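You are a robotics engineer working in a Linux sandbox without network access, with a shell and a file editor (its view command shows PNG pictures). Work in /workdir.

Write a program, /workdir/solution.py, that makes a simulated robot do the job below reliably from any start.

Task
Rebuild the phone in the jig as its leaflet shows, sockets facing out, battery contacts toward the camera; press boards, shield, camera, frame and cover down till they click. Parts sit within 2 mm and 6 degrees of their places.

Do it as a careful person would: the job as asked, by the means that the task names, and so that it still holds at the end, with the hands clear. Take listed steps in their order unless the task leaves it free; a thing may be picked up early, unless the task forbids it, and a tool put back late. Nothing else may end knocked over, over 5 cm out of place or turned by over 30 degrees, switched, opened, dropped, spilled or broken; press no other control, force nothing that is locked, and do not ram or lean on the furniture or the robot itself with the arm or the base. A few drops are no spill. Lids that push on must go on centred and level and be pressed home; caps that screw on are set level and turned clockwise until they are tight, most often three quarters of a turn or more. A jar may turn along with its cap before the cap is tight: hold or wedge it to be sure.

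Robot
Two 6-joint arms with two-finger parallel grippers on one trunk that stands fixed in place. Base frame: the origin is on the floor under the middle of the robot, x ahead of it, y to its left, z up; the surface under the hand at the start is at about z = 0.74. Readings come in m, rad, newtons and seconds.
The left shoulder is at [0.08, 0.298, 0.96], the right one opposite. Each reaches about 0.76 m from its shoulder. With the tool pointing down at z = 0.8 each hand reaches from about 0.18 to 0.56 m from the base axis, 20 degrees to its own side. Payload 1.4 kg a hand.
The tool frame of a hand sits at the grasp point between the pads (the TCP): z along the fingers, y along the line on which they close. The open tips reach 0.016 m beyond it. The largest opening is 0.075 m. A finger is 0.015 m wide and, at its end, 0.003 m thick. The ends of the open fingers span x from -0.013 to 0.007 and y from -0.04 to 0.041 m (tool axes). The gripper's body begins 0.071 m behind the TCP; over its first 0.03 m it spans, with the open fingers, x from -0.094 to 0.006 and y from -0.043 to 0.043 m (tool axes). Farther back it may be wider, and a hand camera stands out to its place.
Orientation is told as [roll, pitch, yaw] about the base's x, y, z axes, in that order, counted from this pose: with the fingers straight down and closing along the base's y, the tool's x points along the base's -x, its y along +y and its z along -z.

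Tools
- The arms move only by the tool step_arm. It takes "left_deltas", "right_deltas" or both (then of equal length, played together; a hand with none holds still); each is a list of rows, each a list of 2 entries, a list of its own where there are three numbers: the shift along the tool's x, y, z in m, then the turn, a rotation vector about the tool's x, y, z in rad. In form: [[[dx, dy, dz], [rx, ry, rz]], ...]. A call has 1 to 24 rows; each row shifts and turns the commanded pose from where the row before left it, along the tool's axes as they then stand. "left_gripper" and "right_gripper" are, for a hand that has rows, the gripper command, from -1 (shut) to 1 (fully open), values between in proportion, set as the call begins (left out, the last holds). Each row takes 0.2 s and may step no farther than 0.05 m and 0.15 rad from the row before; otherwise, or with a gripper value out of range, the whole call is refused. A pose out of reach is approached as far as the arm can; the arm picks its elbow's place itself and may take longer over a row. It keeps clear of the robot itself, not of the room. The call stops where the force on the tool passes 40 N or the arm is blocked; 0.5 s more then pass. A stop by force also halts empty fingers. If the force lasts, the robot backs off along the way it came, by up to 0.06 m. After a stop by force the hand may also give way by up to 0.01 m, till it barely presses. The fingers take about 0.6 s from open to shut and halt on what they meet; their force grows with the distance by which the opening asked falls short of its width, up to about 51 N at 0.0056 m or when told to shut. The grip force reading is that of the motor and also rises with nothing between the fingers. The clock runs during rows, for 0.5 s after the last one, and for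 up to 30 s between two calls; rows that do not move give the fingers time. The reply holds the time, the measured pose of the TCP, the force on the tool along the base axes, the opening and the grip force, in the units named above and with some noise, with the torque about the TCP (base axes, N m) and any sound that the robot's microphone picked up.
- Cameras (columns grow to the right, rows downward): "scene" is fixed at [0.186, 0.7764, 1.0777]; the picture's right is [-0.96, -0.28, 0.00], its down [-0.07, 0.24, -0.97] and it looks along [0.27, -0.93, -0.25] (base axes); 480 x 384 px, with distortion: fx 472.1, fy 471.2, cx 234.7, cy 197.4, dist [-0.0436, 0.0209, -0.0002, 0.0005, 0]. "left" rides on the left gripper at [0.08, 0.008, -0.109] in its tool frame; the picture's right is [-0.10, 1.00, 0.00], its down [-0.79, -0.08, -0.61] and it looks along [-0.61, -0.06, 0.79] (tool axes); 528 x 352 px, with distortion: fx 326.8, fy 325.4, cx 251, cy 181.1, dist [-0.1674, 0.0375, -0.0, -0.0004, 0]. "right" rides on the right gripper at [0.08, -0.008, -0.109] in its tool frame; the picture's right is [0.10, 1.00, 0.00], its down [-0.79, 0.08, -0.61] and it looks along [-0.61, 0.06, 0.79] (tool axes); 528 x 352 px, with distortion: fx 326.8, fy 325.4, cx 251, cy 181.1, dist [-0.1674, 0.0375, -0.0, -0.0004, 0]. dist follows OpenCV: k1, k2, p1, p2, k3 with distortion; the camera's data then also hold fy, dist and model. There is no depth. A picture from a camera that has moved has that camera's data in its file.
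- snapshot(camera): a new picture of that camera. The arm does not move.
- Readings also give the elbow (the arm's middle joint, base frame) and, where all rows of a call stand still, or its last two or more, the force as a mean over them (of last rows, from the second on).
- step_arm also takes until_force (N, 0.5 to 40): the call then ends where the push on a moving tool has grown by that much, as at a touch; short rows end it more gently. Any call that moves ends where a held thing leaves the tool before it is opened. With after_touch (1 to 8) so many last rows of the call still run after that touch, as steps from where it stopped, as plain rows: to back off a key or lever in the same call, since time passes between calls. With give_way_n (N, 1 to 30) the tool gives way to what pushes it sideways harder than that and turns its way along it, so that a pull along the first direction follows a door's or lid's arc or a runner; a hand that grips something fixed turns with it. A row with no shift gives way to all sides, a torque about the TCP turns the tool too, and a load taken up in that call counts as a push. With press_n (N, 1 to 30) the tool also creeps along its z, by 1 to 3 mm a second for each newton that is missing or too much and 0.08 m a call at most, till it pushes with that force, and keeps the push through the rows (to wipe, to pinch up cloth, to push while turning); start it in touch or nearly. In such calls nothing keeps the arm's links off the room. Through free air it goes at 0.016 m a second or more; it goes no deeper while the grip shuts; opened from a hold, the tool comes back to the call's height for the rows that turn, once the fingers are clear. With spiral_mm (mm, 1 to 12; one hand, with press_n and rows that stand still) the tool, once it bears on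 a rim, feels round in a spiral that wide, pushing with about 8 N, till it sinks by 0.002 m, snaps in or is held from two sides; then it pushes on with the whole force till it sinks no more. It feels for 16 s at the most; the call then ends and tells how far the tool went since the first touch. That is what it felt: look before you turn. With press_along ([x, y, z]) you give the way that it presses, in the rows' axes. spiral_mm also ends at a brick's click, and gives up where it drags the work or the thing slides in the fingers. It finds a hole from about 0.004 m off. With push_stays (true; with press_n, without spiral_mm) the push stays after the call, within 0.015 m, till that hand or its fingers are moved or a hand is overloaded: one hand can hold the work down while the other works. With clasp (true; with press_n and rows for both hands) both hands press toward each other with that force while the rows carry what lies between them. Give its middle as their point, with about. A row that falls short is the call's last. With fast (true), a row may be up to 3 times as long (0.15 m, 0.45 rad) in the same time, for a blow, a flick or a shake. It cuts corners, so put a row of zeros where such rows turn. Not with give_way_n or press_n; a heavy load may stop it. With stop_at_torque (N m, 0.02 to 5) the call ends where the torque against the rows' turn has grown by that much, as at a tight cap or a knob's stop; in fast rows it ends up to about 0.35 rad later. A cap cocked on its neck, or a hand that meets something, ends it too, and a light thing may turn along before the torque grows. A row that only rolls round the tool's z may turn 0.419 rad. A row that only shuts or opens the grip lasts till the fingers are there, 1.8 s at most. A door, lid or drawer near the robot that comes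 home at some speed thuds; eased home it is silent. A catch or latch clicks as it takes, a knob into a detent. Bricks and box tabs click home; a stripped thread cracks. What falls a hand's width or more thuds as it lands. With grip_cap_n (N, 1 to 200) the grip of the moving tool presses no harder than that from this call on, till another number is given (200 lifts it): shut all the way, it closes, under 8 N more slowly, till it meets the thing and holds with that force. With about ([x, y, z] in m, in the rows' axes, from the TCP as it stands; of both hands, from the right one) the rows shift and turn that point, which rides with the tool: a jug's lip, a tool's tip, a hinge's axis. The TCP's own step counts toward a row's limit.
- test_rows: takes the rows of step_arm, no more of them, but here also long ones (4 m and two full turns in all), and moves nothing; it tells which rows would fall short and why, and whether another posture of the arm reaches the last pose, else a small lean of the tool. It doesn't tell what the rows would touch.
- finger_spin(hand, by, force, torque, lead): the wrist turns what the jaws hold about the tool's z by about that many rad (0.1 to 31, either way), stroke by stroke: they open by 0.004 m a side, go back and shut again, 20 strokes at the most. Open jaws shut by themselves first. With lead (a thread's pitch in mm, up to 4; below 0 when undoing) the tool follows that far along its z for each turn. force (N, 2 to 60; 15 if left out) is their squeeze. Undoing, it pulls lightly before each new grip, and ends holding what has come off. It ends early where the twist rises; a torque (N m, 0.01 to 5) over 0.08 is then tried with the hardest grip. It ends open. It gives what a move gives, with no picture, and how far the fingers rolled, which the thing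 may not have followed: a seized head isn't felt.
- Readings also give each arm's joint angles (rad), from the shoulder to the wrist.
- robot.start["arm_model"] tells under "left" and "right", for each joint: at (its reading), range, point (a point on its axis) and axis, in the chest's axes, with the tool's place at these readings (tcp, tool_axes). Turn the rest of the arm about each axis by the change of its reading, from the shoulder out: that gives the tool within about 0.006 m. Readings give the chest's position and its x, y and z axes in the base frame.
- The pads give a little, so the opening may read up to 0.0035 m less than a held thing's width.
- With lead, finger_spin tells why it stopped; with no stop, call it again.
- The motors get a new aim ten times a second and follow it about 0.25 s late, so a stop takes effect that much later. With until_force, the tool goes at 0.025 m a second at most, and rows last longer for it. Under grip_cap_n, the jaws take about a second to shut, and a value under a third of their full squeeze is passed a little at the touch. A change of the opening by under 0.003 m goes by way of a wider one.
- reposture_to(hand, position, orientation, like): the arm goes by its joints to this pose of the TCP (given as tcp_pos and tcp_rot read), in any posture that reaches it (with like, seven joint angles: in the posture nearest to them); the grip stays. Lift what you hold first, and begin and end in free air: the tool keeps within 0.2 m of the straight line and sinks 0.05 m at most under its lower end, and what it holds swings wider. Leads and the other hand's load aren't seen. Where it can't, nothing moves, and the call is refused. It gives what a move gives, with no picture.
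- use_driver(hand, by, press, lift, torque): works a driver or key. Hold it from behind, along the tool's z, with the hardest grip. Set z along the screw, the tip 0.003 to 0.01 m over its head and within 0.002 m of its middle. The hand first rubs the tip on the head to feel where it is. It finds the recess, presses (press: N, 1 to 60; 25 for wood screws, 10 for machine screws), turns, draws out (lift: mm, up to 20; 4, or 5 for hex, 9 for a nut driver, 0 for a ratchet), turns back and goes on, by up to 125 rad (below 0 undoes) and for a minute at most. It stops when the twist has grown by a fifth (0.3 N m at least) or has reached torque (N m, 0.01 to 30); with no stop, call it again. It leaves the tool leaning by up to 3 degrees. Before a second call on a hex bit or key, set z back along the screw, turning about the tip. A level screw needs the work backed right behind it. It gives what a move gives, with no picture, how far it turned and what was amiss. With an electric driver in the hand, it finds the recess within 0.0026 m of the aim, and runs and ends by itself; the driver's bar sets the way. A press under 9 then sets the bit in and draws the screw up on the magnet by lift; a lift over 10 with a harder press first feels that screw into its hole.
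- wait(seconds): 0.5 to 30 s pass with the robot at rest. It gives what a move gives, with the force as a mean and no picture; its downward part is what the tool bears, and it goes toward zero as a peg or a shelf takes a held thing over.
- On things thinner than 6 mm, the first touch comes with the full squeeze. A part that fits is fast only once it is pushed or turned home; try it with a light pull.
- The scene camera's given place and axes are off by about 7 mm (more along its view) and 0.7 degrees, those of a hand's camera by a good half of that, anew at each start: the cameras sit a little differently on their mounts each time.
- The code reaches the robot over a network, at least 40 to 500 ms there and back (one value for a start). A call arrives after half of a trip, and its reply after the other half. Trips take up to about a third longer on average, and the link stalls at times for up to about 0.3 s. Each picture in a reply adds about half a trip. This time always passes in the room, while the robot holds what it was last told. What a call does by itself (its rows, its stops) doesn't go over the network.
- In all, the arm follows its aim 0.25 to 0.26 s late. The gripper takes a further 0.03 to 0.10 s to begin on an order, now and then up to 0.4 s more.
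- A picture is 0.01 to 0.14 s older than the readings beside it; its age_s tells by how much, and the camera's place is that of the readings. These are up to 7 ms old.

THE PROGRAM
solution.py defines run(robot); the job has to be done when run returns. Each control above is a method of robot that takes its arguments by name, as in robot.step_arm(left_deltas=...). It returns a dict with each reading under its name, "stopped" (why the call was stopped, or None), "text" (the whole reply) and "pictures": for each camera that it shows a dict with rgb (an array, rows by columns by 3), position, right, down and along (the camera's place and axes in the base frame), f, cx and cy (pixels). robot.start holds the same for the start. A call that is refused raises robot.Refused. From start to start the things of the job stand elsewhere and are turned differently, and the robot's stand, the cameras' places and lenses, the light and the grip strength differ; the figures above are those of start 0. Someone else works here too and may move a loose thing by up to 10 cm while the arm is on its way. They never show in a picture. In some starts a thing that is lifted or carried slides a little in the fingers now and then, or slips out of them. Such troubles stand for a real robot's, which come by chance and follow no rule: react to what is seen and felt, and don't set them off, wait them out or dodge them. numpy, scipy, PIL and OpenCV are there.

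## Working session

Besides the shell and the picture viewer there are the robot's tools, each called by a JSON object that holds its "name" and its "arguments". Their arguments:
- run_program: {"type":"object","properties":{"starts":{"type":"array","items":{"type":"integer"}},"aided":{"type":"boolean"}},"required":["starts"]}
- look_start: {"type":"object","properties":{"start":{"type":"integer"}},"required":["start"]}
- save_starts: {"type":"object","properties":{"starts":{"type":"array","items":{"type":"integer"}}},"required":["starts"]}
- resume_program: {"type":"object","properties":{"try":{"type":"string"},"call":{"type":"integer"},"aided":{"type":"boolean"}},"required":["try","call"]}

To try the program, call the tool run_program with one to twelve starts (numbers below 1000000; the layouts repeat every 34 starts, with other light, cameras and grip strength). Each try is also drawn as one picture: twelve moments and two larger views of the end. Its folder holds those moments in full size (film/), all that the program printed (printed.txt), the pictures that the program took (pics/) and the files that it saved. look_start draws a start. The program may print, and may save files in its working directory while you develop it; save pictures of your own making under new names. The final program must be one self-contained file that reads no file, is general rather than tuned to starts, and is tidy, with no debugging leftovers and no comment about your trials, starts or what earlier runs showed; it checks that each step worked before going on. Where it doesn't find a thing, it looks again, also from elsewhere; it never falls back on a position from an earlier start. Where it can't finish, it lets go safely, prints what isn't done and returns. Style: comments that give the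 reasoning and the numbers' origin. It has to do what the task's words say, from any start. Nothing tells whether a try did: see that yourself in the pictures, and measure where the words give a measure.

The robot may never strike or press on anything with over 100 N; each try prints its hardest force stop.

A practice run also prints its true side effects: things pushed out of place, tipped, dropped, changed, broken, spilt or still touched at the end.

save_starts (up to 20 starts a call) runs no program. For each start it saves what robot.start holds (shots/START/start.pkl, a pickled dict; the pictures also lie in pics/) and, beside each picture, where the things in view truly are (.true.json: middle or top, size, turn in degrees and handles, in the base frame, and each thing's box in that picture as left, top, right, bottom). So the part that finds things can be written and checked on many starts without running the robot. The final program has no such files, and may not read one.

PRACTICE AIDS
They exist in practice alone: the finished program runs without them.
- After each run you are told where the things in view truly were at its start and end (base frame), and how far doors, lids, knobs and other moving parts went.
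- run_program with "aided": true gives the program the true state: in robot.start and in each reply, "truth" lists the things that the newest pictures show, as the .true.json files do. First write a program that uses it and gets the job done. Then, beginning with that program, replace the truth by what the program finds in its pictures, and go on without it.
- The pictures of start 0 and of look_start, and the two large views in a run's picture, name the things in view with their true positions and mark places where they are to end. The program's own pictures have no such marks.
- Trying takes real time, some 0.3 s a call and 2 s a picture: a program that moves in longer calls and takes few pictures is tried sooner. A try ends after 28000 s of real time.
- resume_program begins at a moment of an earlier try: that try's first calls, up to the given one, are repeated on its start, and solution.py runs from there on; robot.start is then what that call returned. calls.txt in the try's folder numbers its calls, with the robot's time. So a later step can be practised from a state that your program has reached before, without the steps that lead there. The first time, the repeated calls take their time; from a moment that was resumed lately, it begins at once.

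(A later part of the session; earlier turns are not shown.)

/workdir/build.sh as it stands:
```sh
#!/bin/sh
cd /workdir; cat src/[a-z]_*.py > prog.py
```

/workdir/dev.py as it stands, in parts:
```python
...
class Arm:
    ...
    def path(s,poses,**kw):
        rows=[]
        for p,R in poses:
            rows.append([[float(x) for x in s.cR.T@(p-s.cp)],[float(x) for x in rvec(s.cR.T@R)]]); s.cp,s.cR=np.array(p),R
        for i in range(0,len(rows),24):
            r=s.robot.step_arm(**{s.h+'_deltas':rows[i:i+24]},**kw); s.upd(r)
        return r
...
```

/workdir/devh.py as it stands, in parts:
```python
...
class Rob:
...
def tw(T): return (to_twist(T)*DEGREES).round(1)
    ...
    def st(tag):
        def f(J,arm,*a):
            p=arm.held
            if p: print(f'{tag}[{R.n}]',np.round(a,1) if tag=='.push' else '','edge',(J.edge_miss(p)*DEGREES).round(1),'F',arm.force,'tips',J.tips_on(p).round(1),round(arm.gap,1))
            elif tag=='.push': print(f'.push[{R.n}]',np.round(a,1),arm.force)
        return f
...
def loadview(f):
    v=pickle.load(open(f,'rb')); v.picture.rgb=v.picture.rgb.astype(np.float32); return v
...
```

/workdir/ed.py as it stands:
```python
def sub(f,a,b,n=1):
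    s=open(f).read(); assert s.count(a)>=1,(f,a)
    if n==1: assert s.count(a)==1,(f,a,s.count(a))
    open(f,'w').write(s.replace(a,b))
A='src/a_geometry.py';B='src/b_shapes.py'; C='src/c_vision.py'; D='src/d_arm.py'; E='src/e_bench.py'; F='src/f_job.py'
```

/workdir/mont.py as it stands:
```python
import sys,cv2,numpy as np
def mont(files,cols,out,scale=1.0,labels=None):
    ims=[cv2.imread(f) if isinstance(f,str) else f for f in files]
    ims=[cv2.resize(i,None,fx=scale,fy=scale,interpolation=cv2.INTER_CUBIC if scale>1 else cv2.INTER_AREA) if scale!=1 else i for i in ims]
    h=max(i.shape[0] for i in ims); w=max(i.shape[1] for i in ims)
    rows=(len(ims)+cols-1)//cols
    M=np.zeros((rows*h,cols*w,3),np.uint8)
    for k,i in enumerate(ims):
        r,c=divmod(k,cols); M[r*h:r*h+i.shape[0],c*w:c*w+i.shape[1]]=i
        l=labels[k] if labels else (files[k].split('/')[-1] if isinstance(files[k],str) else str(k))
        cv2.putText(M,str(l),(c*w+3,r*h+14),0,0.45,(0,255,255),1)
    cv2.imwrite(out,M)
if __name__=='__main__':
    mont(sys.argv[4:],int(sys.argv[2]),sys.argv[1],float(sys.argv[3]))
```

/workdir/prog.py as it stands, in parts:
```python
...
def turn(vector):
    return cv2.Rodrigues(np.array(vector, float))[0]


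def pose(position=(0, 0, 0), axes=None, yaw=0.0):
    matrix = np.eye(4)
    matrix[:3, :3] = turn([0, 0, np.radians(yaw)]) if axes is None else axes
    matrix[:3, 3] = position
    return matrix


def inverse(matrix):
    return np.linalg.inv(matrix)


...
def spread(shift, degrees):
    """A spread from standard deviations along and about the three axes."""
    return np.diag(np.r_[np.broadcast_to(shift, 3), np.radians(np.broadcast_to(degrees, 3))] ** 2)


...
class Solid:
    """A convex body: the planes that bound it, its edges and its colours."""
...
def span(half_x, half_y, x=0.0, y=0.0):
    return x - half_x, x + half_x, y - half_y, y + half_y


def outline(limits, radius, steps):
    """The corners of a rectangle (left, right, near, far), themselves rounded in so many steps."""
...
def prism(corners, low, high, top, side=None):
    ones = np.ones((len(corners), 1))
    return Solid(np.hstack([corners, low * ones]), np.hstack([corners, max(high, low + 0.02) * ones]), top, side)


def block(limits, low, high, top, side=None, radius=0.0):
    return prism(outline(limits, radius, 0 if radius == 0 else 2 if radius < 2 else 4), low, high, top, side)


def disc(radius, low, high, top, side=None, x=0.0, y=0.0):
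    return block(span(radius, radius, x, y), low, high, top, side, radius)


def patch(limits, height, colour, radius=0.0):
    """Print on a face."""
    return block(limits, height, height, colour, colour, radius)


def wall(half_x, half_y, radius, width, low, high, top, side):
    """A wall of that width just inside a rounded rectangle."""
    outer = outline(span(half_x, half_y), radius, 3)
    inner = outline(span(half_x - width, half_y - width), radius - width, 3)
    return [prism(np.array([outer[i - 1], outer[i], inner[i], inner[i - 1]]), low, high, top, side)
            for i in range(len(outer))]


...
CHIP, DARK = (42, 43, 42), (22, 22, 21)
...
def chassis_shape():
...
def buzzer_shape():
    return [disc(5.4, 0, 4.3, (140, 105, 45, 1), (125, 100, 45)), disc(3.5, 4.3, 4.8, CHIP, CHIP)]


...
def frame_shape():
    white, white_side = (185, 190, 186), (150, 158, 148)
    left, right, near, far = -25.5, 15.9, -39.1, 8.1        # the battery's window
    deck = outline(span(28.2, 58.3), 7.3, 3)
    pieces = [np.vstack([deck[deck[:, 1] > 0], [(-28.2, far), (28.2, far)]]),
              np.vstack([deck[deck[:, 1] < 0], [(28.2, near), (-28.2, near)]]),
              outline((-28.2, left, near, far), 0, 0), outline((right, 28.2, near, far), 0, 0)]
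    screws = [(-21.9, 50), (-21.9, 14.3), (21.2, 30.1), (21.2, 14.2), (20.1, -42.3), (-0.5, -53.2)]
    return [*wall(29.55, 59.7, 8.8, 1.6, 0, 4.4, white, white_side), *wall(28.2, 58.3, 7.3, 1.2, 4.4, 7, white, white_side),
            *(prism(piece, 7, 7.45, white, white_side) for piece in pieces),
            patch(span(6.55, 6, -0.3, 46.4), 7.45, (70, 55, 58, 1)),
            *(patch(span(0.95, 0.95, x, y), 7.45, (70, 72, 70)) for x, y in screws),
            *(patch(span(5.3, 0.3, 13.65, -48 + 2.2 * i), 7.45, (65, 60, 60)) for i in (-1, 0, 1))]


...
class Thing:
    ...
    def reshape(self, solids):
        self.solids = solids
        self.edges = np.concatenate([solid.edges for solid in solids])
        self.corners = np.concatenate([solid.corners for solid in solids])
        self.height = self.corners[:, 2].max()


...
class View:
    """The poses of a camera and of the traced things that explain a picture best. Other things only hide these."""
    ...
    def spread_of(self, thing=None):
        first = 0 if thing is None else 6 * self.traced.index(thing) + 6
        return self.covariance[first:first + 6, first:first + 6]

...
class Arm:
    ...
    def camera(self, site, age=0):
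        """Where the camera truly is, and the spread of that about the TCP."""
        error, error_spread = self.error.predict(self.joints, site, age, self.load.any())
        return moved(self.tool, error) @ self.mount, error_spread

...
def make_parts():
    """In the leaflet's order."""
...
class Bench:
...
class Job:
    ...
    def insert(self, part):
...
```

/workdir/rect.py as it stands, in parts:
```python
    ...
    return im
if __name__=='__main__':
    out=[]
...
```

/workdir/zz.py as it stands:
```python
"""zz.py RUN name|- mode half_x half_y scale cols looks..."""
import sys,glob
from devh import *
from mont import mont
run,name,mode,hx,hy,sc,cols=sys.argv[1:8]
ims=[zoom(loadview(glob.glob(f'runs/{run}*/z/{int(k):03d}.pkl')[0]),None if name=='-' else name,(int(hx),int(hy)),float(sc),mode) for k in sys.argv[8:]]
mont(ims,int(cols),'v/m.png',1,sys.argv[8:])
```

View /workdir/v/m.png

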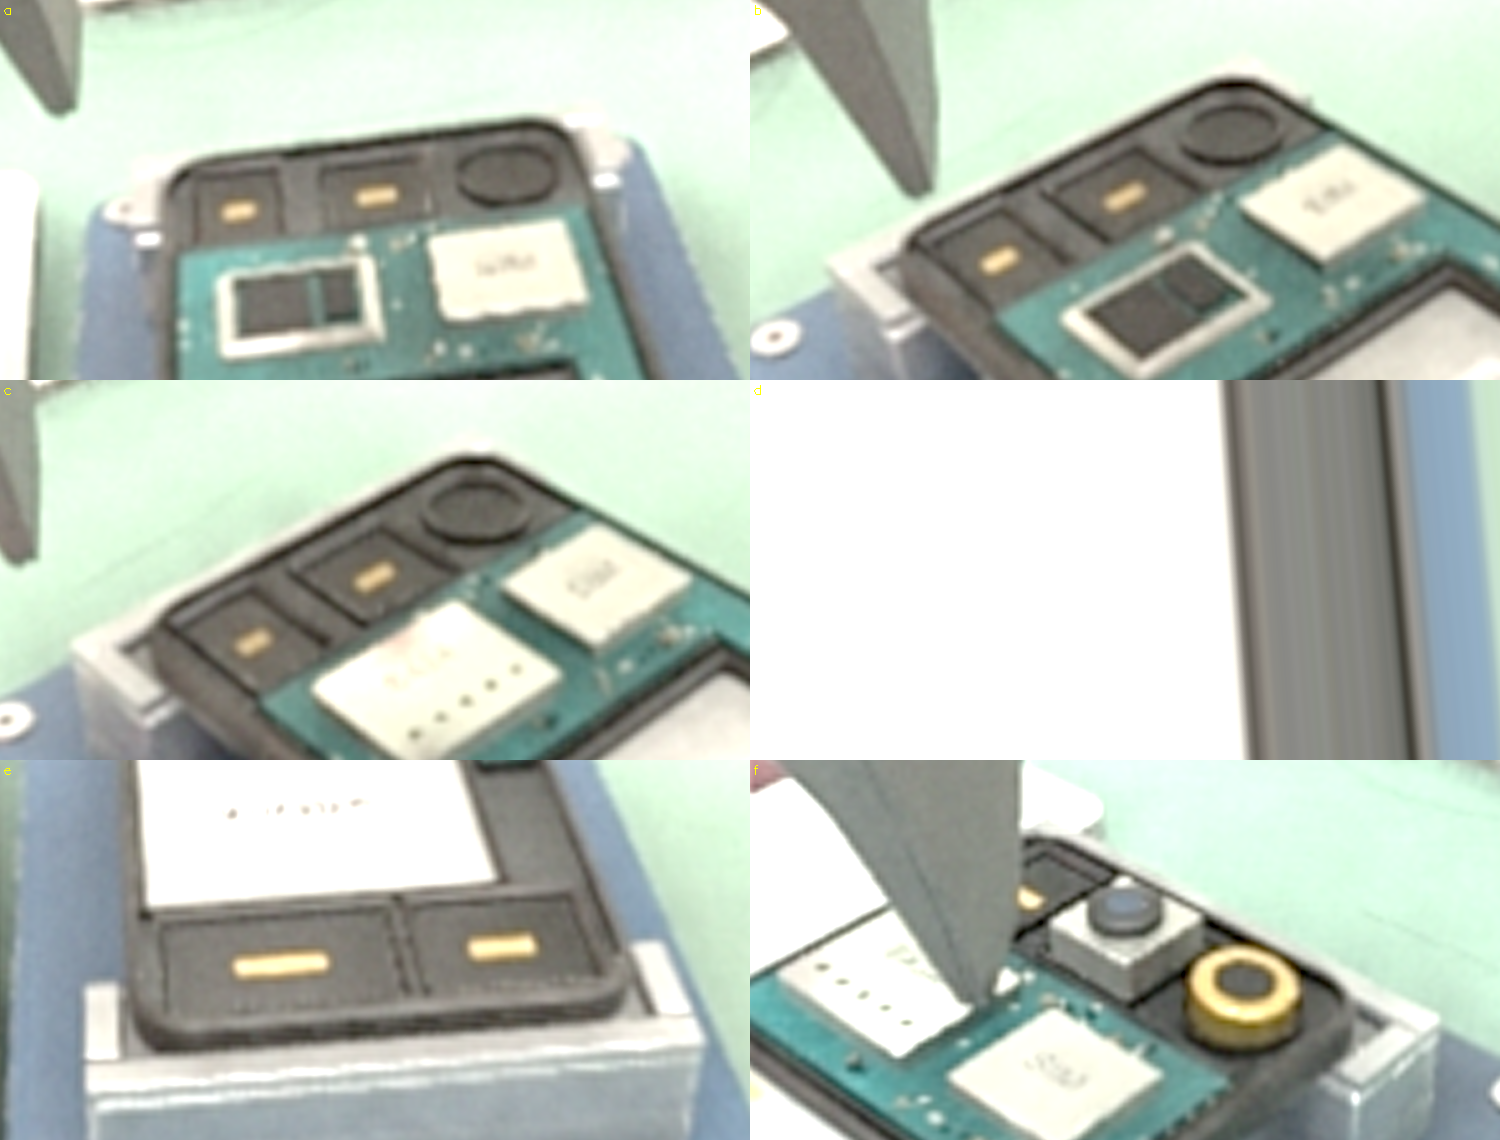

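```bash
cd /workdir; cat > u11.py <<'E'
from devh import *
import glob
N0=len(chassis_shape())
def wall2(limits,radius,width,low,high,top,side):
    steps=3*(radius>0)
    outer=outline(limits,radius,steps); inner=outline(np.add(limits,[width,-width,width,-width]),max(0,radius-width),steps)
    return [prism(np.array([outer[i-1],outer[i],inner[i],inner[i-1]]),low,high,top,side) for i in range(len(outer))]
def shape(hw=4.4,ww=1.0,hf=4.4,t=0.9,c=0.65,fl=3.1,hx=27.5,hy=57.5):
    gold, bed = (165, 125, 65), (85, 85, 72, 1)
    S=[block(span(hx,hy), 0, fl, (38,38,37), (33, 33, 31), 6.7),*wall2(span(hx,hy),6.7,ww,fl,hw,(44,44,42),(28,28,27)),
       block((-24.45, 24.45, 11, 36), 3.1, 4, bed, DARK), block((18.45, 24.45, -18, 11), 3.1, 4, bed, DARK),
       patch(span(20, 23, -4.45, -15.5), 3.12, (135, 137, 135)),patch((-20, 11.1, -27.6, -2.5), 3.16, (160, 162, 160), 1.5),
       patch(span(1.9, 1, -17.55, 46.4), 3.2, gold), patch(span(2.45, 1, 0, 45.95), 3.2, gold),
       patch(span(4.85, 1, -10.5, -48), 3.2, gold), patch(span(3.45, 1, 14.1, -48), 3.2, gold)]
    if hf:
        for a,b,x,y,r in [(4.4,6.9,-17.55,46.4,0),(5.9,5.9,0,45.95,0),(5.4,5.4,17.05,46.45,7),(12,6.15,-10.5,-48,0),(8.4,6.05,14.1,-48,0)]:
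            S+=wall2(span(a+c+t,b+c+t,x,y),r and a+c+t,t,fl,hf,(44,44,42),(26,26,25))
    return S
files=[f'runs/025_start41/z/{k:03d}.pkl' for k in (59,61,114,116,156,158,195,245,286,301,356)]
files+=sorted(glob.glob('runs/02[1-4]_start41/z/*.pkl'))[:0]
V=[loadview(f) for f in files]
def score(S):
    out=[]
    for v in V:
        T=[copy.copy(t) for t in v.traced]
        for t,at in zip(T,v.poses):
            t.pose=at; t.spread=Bench.AT_REST if not t.carried and t.name!='jig' else t.spread*0
            if t.name=='chassis': t.reshape(S+t.solids[N0:]); ch=t
        w=View(v.picture,v.camera,ch.pose[:3,3],spread(1,0.3),T); i=T.index(ch)
        out.append((w.found[i],w.sought[i]))
    out=np.array(out); return out[:,0].sum().round(),out[:,1].sum().round(),(out[:,0]-0.3*out[:,1]).sum().round()
if __name__=='__main__':
    print('old',score(chassis_shape()))
    for kw in [{},dict(hf=0),dict(hw=4.9),dict(hw=5.4),dict(hw=6),dict(hf=4.0),dict(hf=4.8),dict(t=0.6),dict(t=1.2),dict(c=0.4),dict(c=0.9),dict(ww=1.4),dict(ww=0.7)]:
        print(kw,score(shape(**kw)),flush=True)
E
time python3 u11.py
```

```text
old (np.float64(4496.0), np.float64(7218.0), np.float64(2330.0))
{} (np.float64(5049.0), np.float64(8484.0), np.float64(2504.0))
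{'hf': 0} (np.float64(4523.0), np.float64(7221.0), np.float64(2357.0))
{'hw': 4.9} (np.float64(4619.0), np.float64(8458.0), np.float64(2081.0))
{'hw': 5.4} (np.float64(4034.0), np.float64(8368.0), np.float64(1524.0))
{'hw': 6} (np.float64(3838.0), np.float64(8419.0), np.float64(1312.0))
{'hf': 4.0} (np.float64(4889.0), np.float64(8309.0), np.float64(2396.0))
{'hf': 4.8} (np.float64(5149.0), np.float64(8592.0), np.float64(2571.0))
{'t': 0.6} (np.float64(5053.0), np.float64(8400.0), np.float64(2533.0))
{'t': 1.2} (np.float64(5008.0), np.float64(8491.0), np.float64(2461.0))
{'c': 0.4} (np.float64(5045.0), np.float64(8405.0), np.float64(2524.0))
{'c': 0.9} (np.float64(4942.0), np.float64(8507.0), np.float64(2390.0))
{'ww': 1.4} (np.float64(5150.0), np.float64(8452.0), np.float64(2614.0))
{'ww': 0.7} (np.float64(4916.0), np.float64(8459.0), np.float64(2379.0))
real	0m49.952s
user	0m47.451s
sys	0m2.545s
```

```bash
cd /workdir; cat > u12.py <<'E'
from u11 import *
p=dict(hw=4.4,ww=1.3,hf=4.7,t=0.7,c=0.55,hx=27.5,hy=57.5); st=dict(hw=0.25,ww=0.25,hf=0.3,t=0.2,c=0.15,hx=0.15,hy=0.2)
best=score(shape(**p))[2]; print(p,best,flush=True)
for it in range(2):
    for k in p:
        for s in (1,-1):
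            imp=False
            while True:
                q=dict(p); q[k]=round(p[k]+s*st[k],2); m=score(shape(**q))[2]
                if m>best+3: best,p,imp=m,q,True; print(p,best,flush=True)
                else: break
            if imp: break
E
time python3 u12.py
```

```text
{'hw': 4.4, 'ww': 1.3, 'hf': 4.7, 't': 0.7, 'c': 0.55, 'hx': 27.5, 'hy': 57.5} 2598.0
{'hw': 4.4, 'ww': 1.55, 'hf': 4.7, 't': 0.7, 'c': 0.55, 'hx': 27.5, 'hy': 57.5} 2626.0
{'hw': 4.4, 'ww': 1.55, 'hf': 4.4, 't': 0.7, 'c': 0.55, 'hx': 27.5, 'hy': 57.5} 2636.0
{'hw': 4.4, 'ww': 1.55, 'hf': 4.4, 't': 0.9, 'c': 0.55, 'hx': 27.5, 'hy': 57.5} 2644.0
{'hw': 4.4, 'ww': 1.55, 'hf': 4.7, 't': 0.9, 'c': 0.55, 'hx': 27.5, 'hy': 57.5} 2670.0
{'hw': 4.4, 'ww': 1.55, 'hf': 4.7, 't': 0.9, 'c': 0.55, 'hx': 27.65, 'hy': 57.5} 2684.0
real	1m40.306s
user	1m34.928s
sys	0m5.504s
```

```bash
cd /workdir; cat > p1.py <<'E'
from ed import *
sub(B,'''def wall(half_x, half_y, radius, width, low, high, top, side):
    """A wall of that width just inside a rounded rectangle."""
    outer = outline(span(half_x, half_y), radius, 3)
    inner = outline(span(half_x - width, half_y - width), radius - width, 3)
''','''def wall(limits, radius, width, low, high, top, side):
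    """A wall of that width just inside a rounded rectangle."""
    steps = 3 * (radius > 0)
    outer = outline(limits, radius, steps)
    inner = outline(np.add(limits, [width, -width, width, -width]), max(0, radius - width), steps)
''')
sub(B,'''    gold, bed = (165, 125, 65), (85, 85, 72, 1)
    return [block(span(27.5, 57.5), 0, 3.1, (36, 36, 35), (33, 33, 31), 6.7),
            *wall(27.5, 57.5, 6.7, 1.0, 3.1, 4.4, (44, 44, 42), (30, 30, 29)),
''','''    gold, bed, rib, rib_side = (165, 125, 65), (85, 85, 72, 1), (44, 44, 42), (27, 27, 26)
    pockets = [(span(5.85, 8.35, -17.55, 46.4), 0), (span(7.35, 7.35, 0, 45.95), 0), (span(6.85, 6.85, 17.05, 46.45), 6.85),
               (span(13.45, 7.6, -10.5, -48), 0), (span(9.85, 7.5, 14.1, -48), 0)]
    return [block(span(27.6, 57.5), 0, 3.1, (38, 38, 37), (33, 33, 31), 6.7),
            *wall(span(27.6, 57.5), 6.7, 1.5, 3.1, 4.4, rib, rib_side),
            *(piece for limits, radius in pockets for piece in wall(limits, radius, 0.9, 3.1, 4.6, rib, rib_side)),
''')
sub(B,'''*wall(29.55, 59.7, 8.8, 1.6, 0, 4.4, white, white_side), *wall(28.2, 58.3, 7.3, 1.2, 4.4, 7, white, white_side),
''','''*wall(span(29.55, 59.7), 8.8, 1.6, 0, 4.4, white, white_side),
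            *wall(span(28.2, 58.3), 7.3, 1.2, 4.4, 7, white, white_side),
''')
E
cp prog.py old/prog_025.py; python3 p1.py; ./build.sh
cat > u13.py <<'E'
from devh import *
import sys
N0=25
def prep(f):
    v=loadview(f); T=[copy.copy(t) for t in v.traced]
    for t,at in zip(T,v.poses):
        t.pose=at; t.spread=Bench.AT_REST if not t.carried and t.name!='jig' else t.spread*0
        if t.name=='chassis': t.reshape(chassis_shape()+t.solids[N0:]); ch=t
    part=[t for t in T if isinstance(t,Part)][0]; rest=[t for t in T if t is not part]
    part.reshape([p for p in make_parts() if p.name==part.name][0].solids)
    w=View(v.picture,v.camera,ch.pose[:3,3],spread(1,0.3),rest,[part])
    for t,at in zip(rest,w.poses): t.pose=at
    return w,ch,part,rest
def hyp(part):
    H=[('flat',np.eye(4),spread((0.4,0.4,0.15),(1,1,2)))]
    for x,y in itertools.product((-1,0,1),repeat=2):
        if x or y:
            way=np.array([x,y,0])/np.hypot(x,y); L=2*np.abs(way[:2])@part.half if 'buzz' not in part.name else 10.8
            H.append((f'{x}{y}',pose(way+[0,0,0.75],turn(np.cross(way,[0,0,1])*1.5/L)),spread((0.7,0.7,0.25),(2.5,2.5,5))))
    return H
def test(files):
    P=[prep(f) for f in files]; res=[]
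    for name,at,sp in hyp(P[0][2]):
        merit=0
        for w,ch,part,rest in P:
            seat=ch.pose@part.seat; tw_=copy.copy(part); tw_.pose,tw_.spread=seat@at,sp
            f=View(w.picture,w.camera,seat[:3,3],spread(0,0),[tw_],rest)
            at,sp=inverse(seat)@f.poses[0],f.spread_of(tw_)+Bench.WANDER; merit+=f.merit
        res.append((merit,name,tw(at)))
    print(P[0][2].name,files[0][-7:-4],'flat',round(res[0][0],1),res[0][2])
    for m,n,t in sorted(res,key=lambda r:-r[0])[:3]: print('    ',round(m,1),n,t)
if __name__=='__main__':
    for pair in ((243,245),(284,286),(380,382),(408,410),(156,158)):
        test([f'runs/025_start41/z/{k}.pkl' for k in pair])
E
python3 - <<'E'
import sys; sys.path.insert(0,'/workdir/old')
import prog_025; print(len(prog_025.chassis_shape()))
E
time python3 u13.py
```

```text
25
buzzer 243 flat 18.7 [-0.   0.6  0.1 -0.2  0.4 -0. ]
     26.4 -10 [-0.2  0.1  0.6 -1.6  7.5  0.4]
     25.7 -1-1 [-0.1 -0.1  0.7 -4.3  6.1 -0. ]
     19.5 0-1 [ 0.1 -0.2  0.8 -5.3  2.7 -0.2]
earphone socket 284 flat 10.0 [ 0.1  0.3  0.1 -0.7 -0.2  0.2]
     17.5 10 [  1.   -0.2   0.7  -1.6 -10.3  -6.2]
     11.7 1-1 [ 0.5 -0.5  0.8 -2.9 -4.6 -2.6]
     10.0 11 [ 0.6  0.6  0.8  3.7 -4.9 -1.8]
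speaker 380 flat 34.2 [ 0.1  1.2  0.2  0.5 -0.2 -0.1]
     74.8 01 [-0.1  1.5  0.9  6.6  0.1 -1.3]
     70.7 -11 [-0.2  1.4  0.9  5.7  1.3 -0.7]
     70.6 11 [-0.   1.4  0.9  5.5 -1.  -2. ]
speaker 408 flat 71.4 [-0.2 -0.1 -0.  -0.5  0.3 -0.3]
     71.4 flat [-0.2 -0.1 -0.  -0.5  0.3 -0.3]
     71.0 -1-1 [-0.6 -0.6  0.6 -1.9  2.   1.2]
     69.0 0-1 [-0.5 -0.6  0.5 -2.6  1.   0.5]
camera 156 flat 37.4 [ 0.1  0.2  0.  -0.   0.1  0.6]
     37.5 11 [ 0.2  0.3  0.4  3.2 -2.5  1.2]
     37.4 flat [ 0.1  0.2  0.  -0.   0.1  0.6]
     32.2 01 [ 0.1  0.8  0.5  6.8 -1.2  2.2]
real	0m8.040s
user	0m7.881s
sys	0m0.197s
```

```bash
cd /workdir; python3 zz.py 025 buzzer pr 22 20 8 4 163 166 177 195 200 243 245 284; cp v/m.png v/m1.png; python3 zz.py 025 earph pr 22 20 8 4 163 166 248 252 260 263 284 286; python3 -c "
import cv2,numpy as np
cv2.imwrite('v/m.png',cv2.resize(np.vstack([cv2.imread('v/m1.png'),cv2.imread('v/m.png')]),None,fx=0.65,fy=0.65,interpolation=cv2.INTER_AREA))"
```

```text
Traceback (most recent call last):
  File "/workdir/zz.py", line 6, in <module>
    ims=[zoom(loadview(glob.glob(f'runs/{run}*/z/{int(k):03d}.pkl')[0]),None if name=='-' else name,(int(hx),int(hy)),float(sc),mode) for k in sys.argv[8:]]
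         ~~~~^^^^^^^^^^^^^^^^^^^^^^^^^^^^^^^^^^^^^^^^^^^^^^^^^^^^^^^^^^^^^^^^^^^^^^^^^^^^^^^^^^^^^^^^^^^^^^^^^^^^^^^^^^^^^^^^^^^^^^^^
  File "/workdir/devh.py", line 35, in zoom
    elif isinstance(centre,str): centre=[at for t,at in view.placed if t.name.startswith(centre)][0][:3,3]
                                        ~~~~~~~~~~~~~~~~~~~~~~~~~~~~~~~~~~~~~~~~~~~~~~~~~~~~~~~~~^^^
IndexError: list index out of range
Traceback (most recent call last):
  File "<string>", line 3, in <module>
    cv2.imwrite('v/m.png',cv2.resize(np.vstack([cv2.imread('v/m1.png'),cv2.imread('v/m.png')]),None,fx=0.65,fy=0.65,interpolation=cv2.INTER_AREA))
                                     ~~~~~~~~~^^^^^^^^^^^^^^^^^^^^^^^^^^^^^^^^^^^^^^^^^^^^^^^^
ValueError: all the input array dimensions except for the concatenation axis must match exactly, but along dimension 1, the array at index 0 has size 1500 and the array at index 1 has size 2816
```

View /workdir/v/m.png

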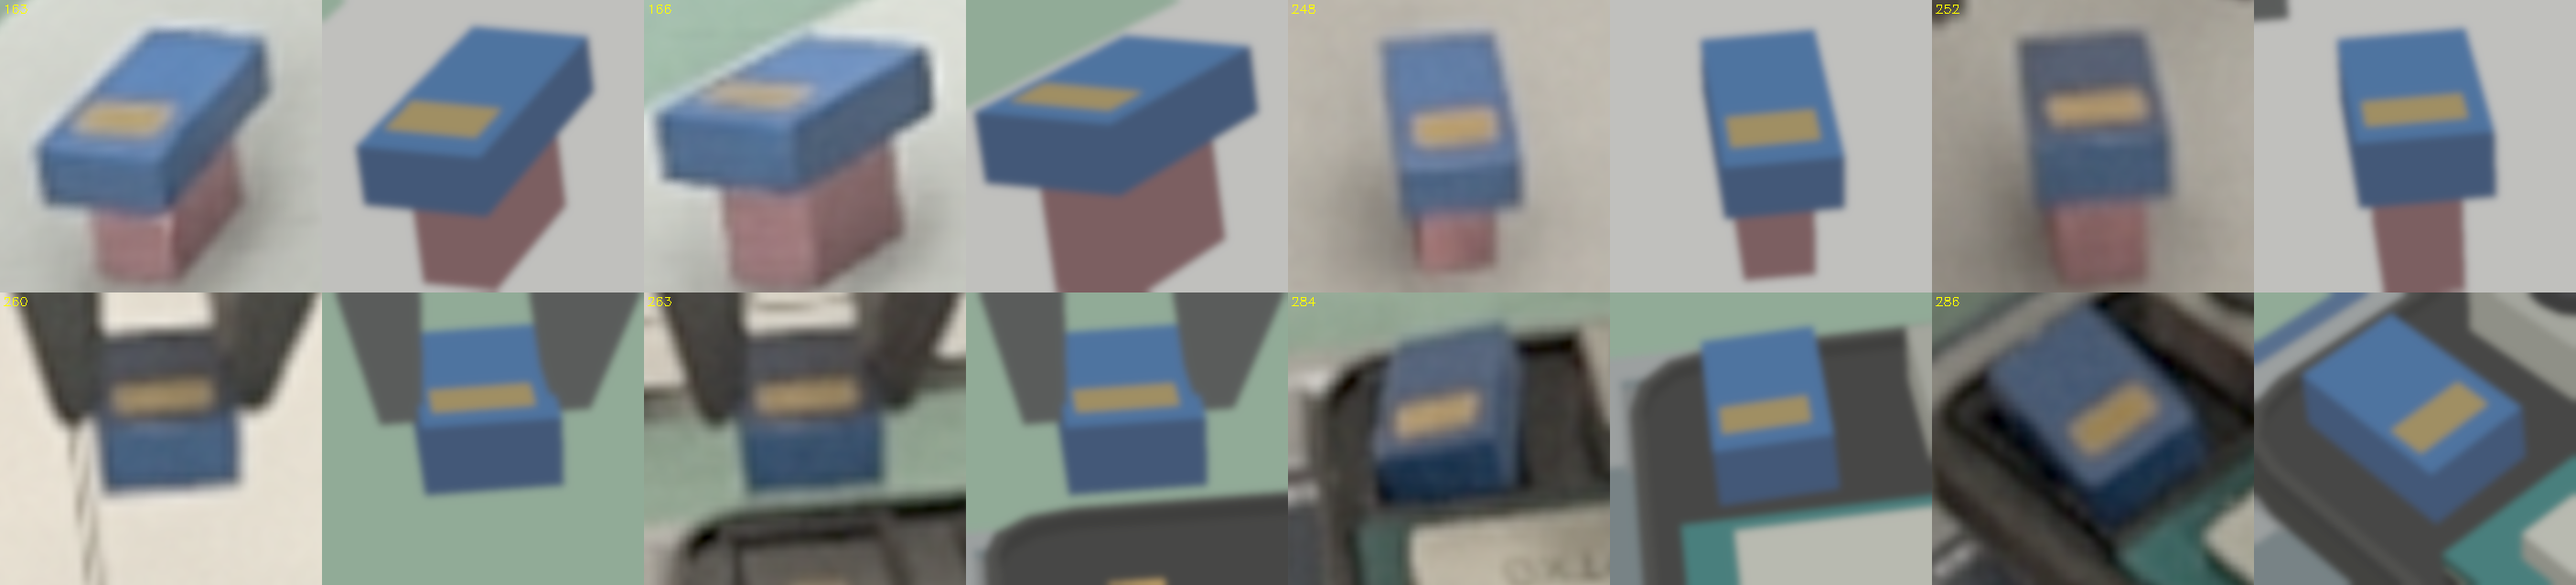

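```bash
cd /workdir; python3 zz.py 025 buzzer pr 19 19 6 3 163 166 177 195 200 245; python3 - <<'E'
import cv2
print(cv2.imread('/workdir/v/m.png').shape)
E
```

```text
(456, 1368, 3)
```

View /workdir/v/m.png

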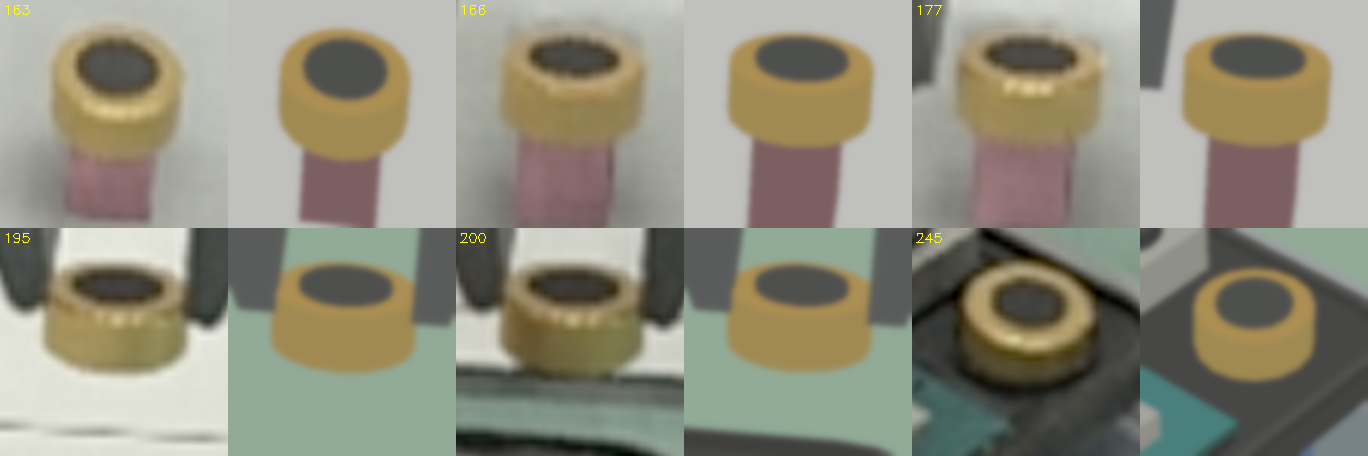

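```bash
cd /workdir; cat > u14.py <<'E'
from devh import *
def shape(r=5.4,h=4.6,ch=0.5,rd=3.45,hd=0.02,bev=1):
    top,side=(150,115,55,1),(110,90,42,1)
    o=lambda rr,z: np.c_[outline(span(rr,rr),rr,4),np.full(20,z)]
    S=[disc(r,0,h-ch*bev,top,side)]
    if bev: S.append(Solid(o(r,h-ch),o(r-ch,h),top,top))
    return S+[disc(rd,h,h+hd,CHIP,CHIP)]
V=[loadview(f'runs/025_start41/z/{k:03d}.pkl') for k in (119,123,163,166,177,182,188,195,200,205,227,64,68) if os.path.exists(f'runs/025_start41/z/{k:03d}.pkl')]
def score(S):
    out=[]
    for v in V:
        T=[copy.copy(t) for t in v.traced]
        for t,at in zip(T,v.poses): t.pose=at
        p=[t for t in T if t.name=='buzzer']
        if not p: continue
        p=p[0]; p.reshape(S); p.spread=spread(0.5,1) if p.carried else Bench.AT_REST
        w=View(v.picture,v.camera,v.camera[:3,3],spread(0,0),[p],[t for t in T if t is not p]); out.append((w.found[0],w.sought[0]))
    out=np.array(out); return out[:,0].sum().round(),out[:,1].sum().round(),(out[:,0]-0.3*out[:,1]).sum().round(1)
print(len(V),score(buzzer_shape()),score(shape(bev=0)),score(shape()))
for bev in (0,1):
  p=dict(r=5.4,h=4.6,ch=0.5,rd=3.45,hd=0.02); st=dict(r=0.1,h=0.15,ch=0.15,rd=0.1,hd=0.15); best=score(shape(**p,bev=bev))[2]
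  for it in range(2):
    for k in p:
        for s in (1,-1):
            imp=False
            while True:
                q=dict(p); q[k]=round(p[k]+s*st[k],2)
                if q[k]<=0: break
                m=score(shape(**q,bev=bev))[2]
                if m>best+0.7: best,p,imp=m,q,True
                else: break
            if imp: break
  print(bev,p,score(shape(**p,bev=bev)))
E
time python3 u14.py
```

```text
10 (np.float64(256.0), np.float64(371.0), np.float64(145.1)) (np.float64(266.0), np.float64(358.0), np.float64(158.9)) (np.float64(310.0), np.float64(421.0), np.float64(184.0))
0 {'r': 5.3, 'h': 4.45, 'ch': 0.5, 'rd': 3.65, 'hd': 0.02} (np.float64(290.0), np.float64(366.0), np.float64(180.0))
1 {'r': 5.3, 'h': 4.6, 'ch': 0.2, 'rd': 3.65, 'hd': 0.02} (np.float64(339.0), np.float64(439.0), np.float64(206.9))
real	0m17.404s
user	0m16.591s
sys	0m1.037s
```

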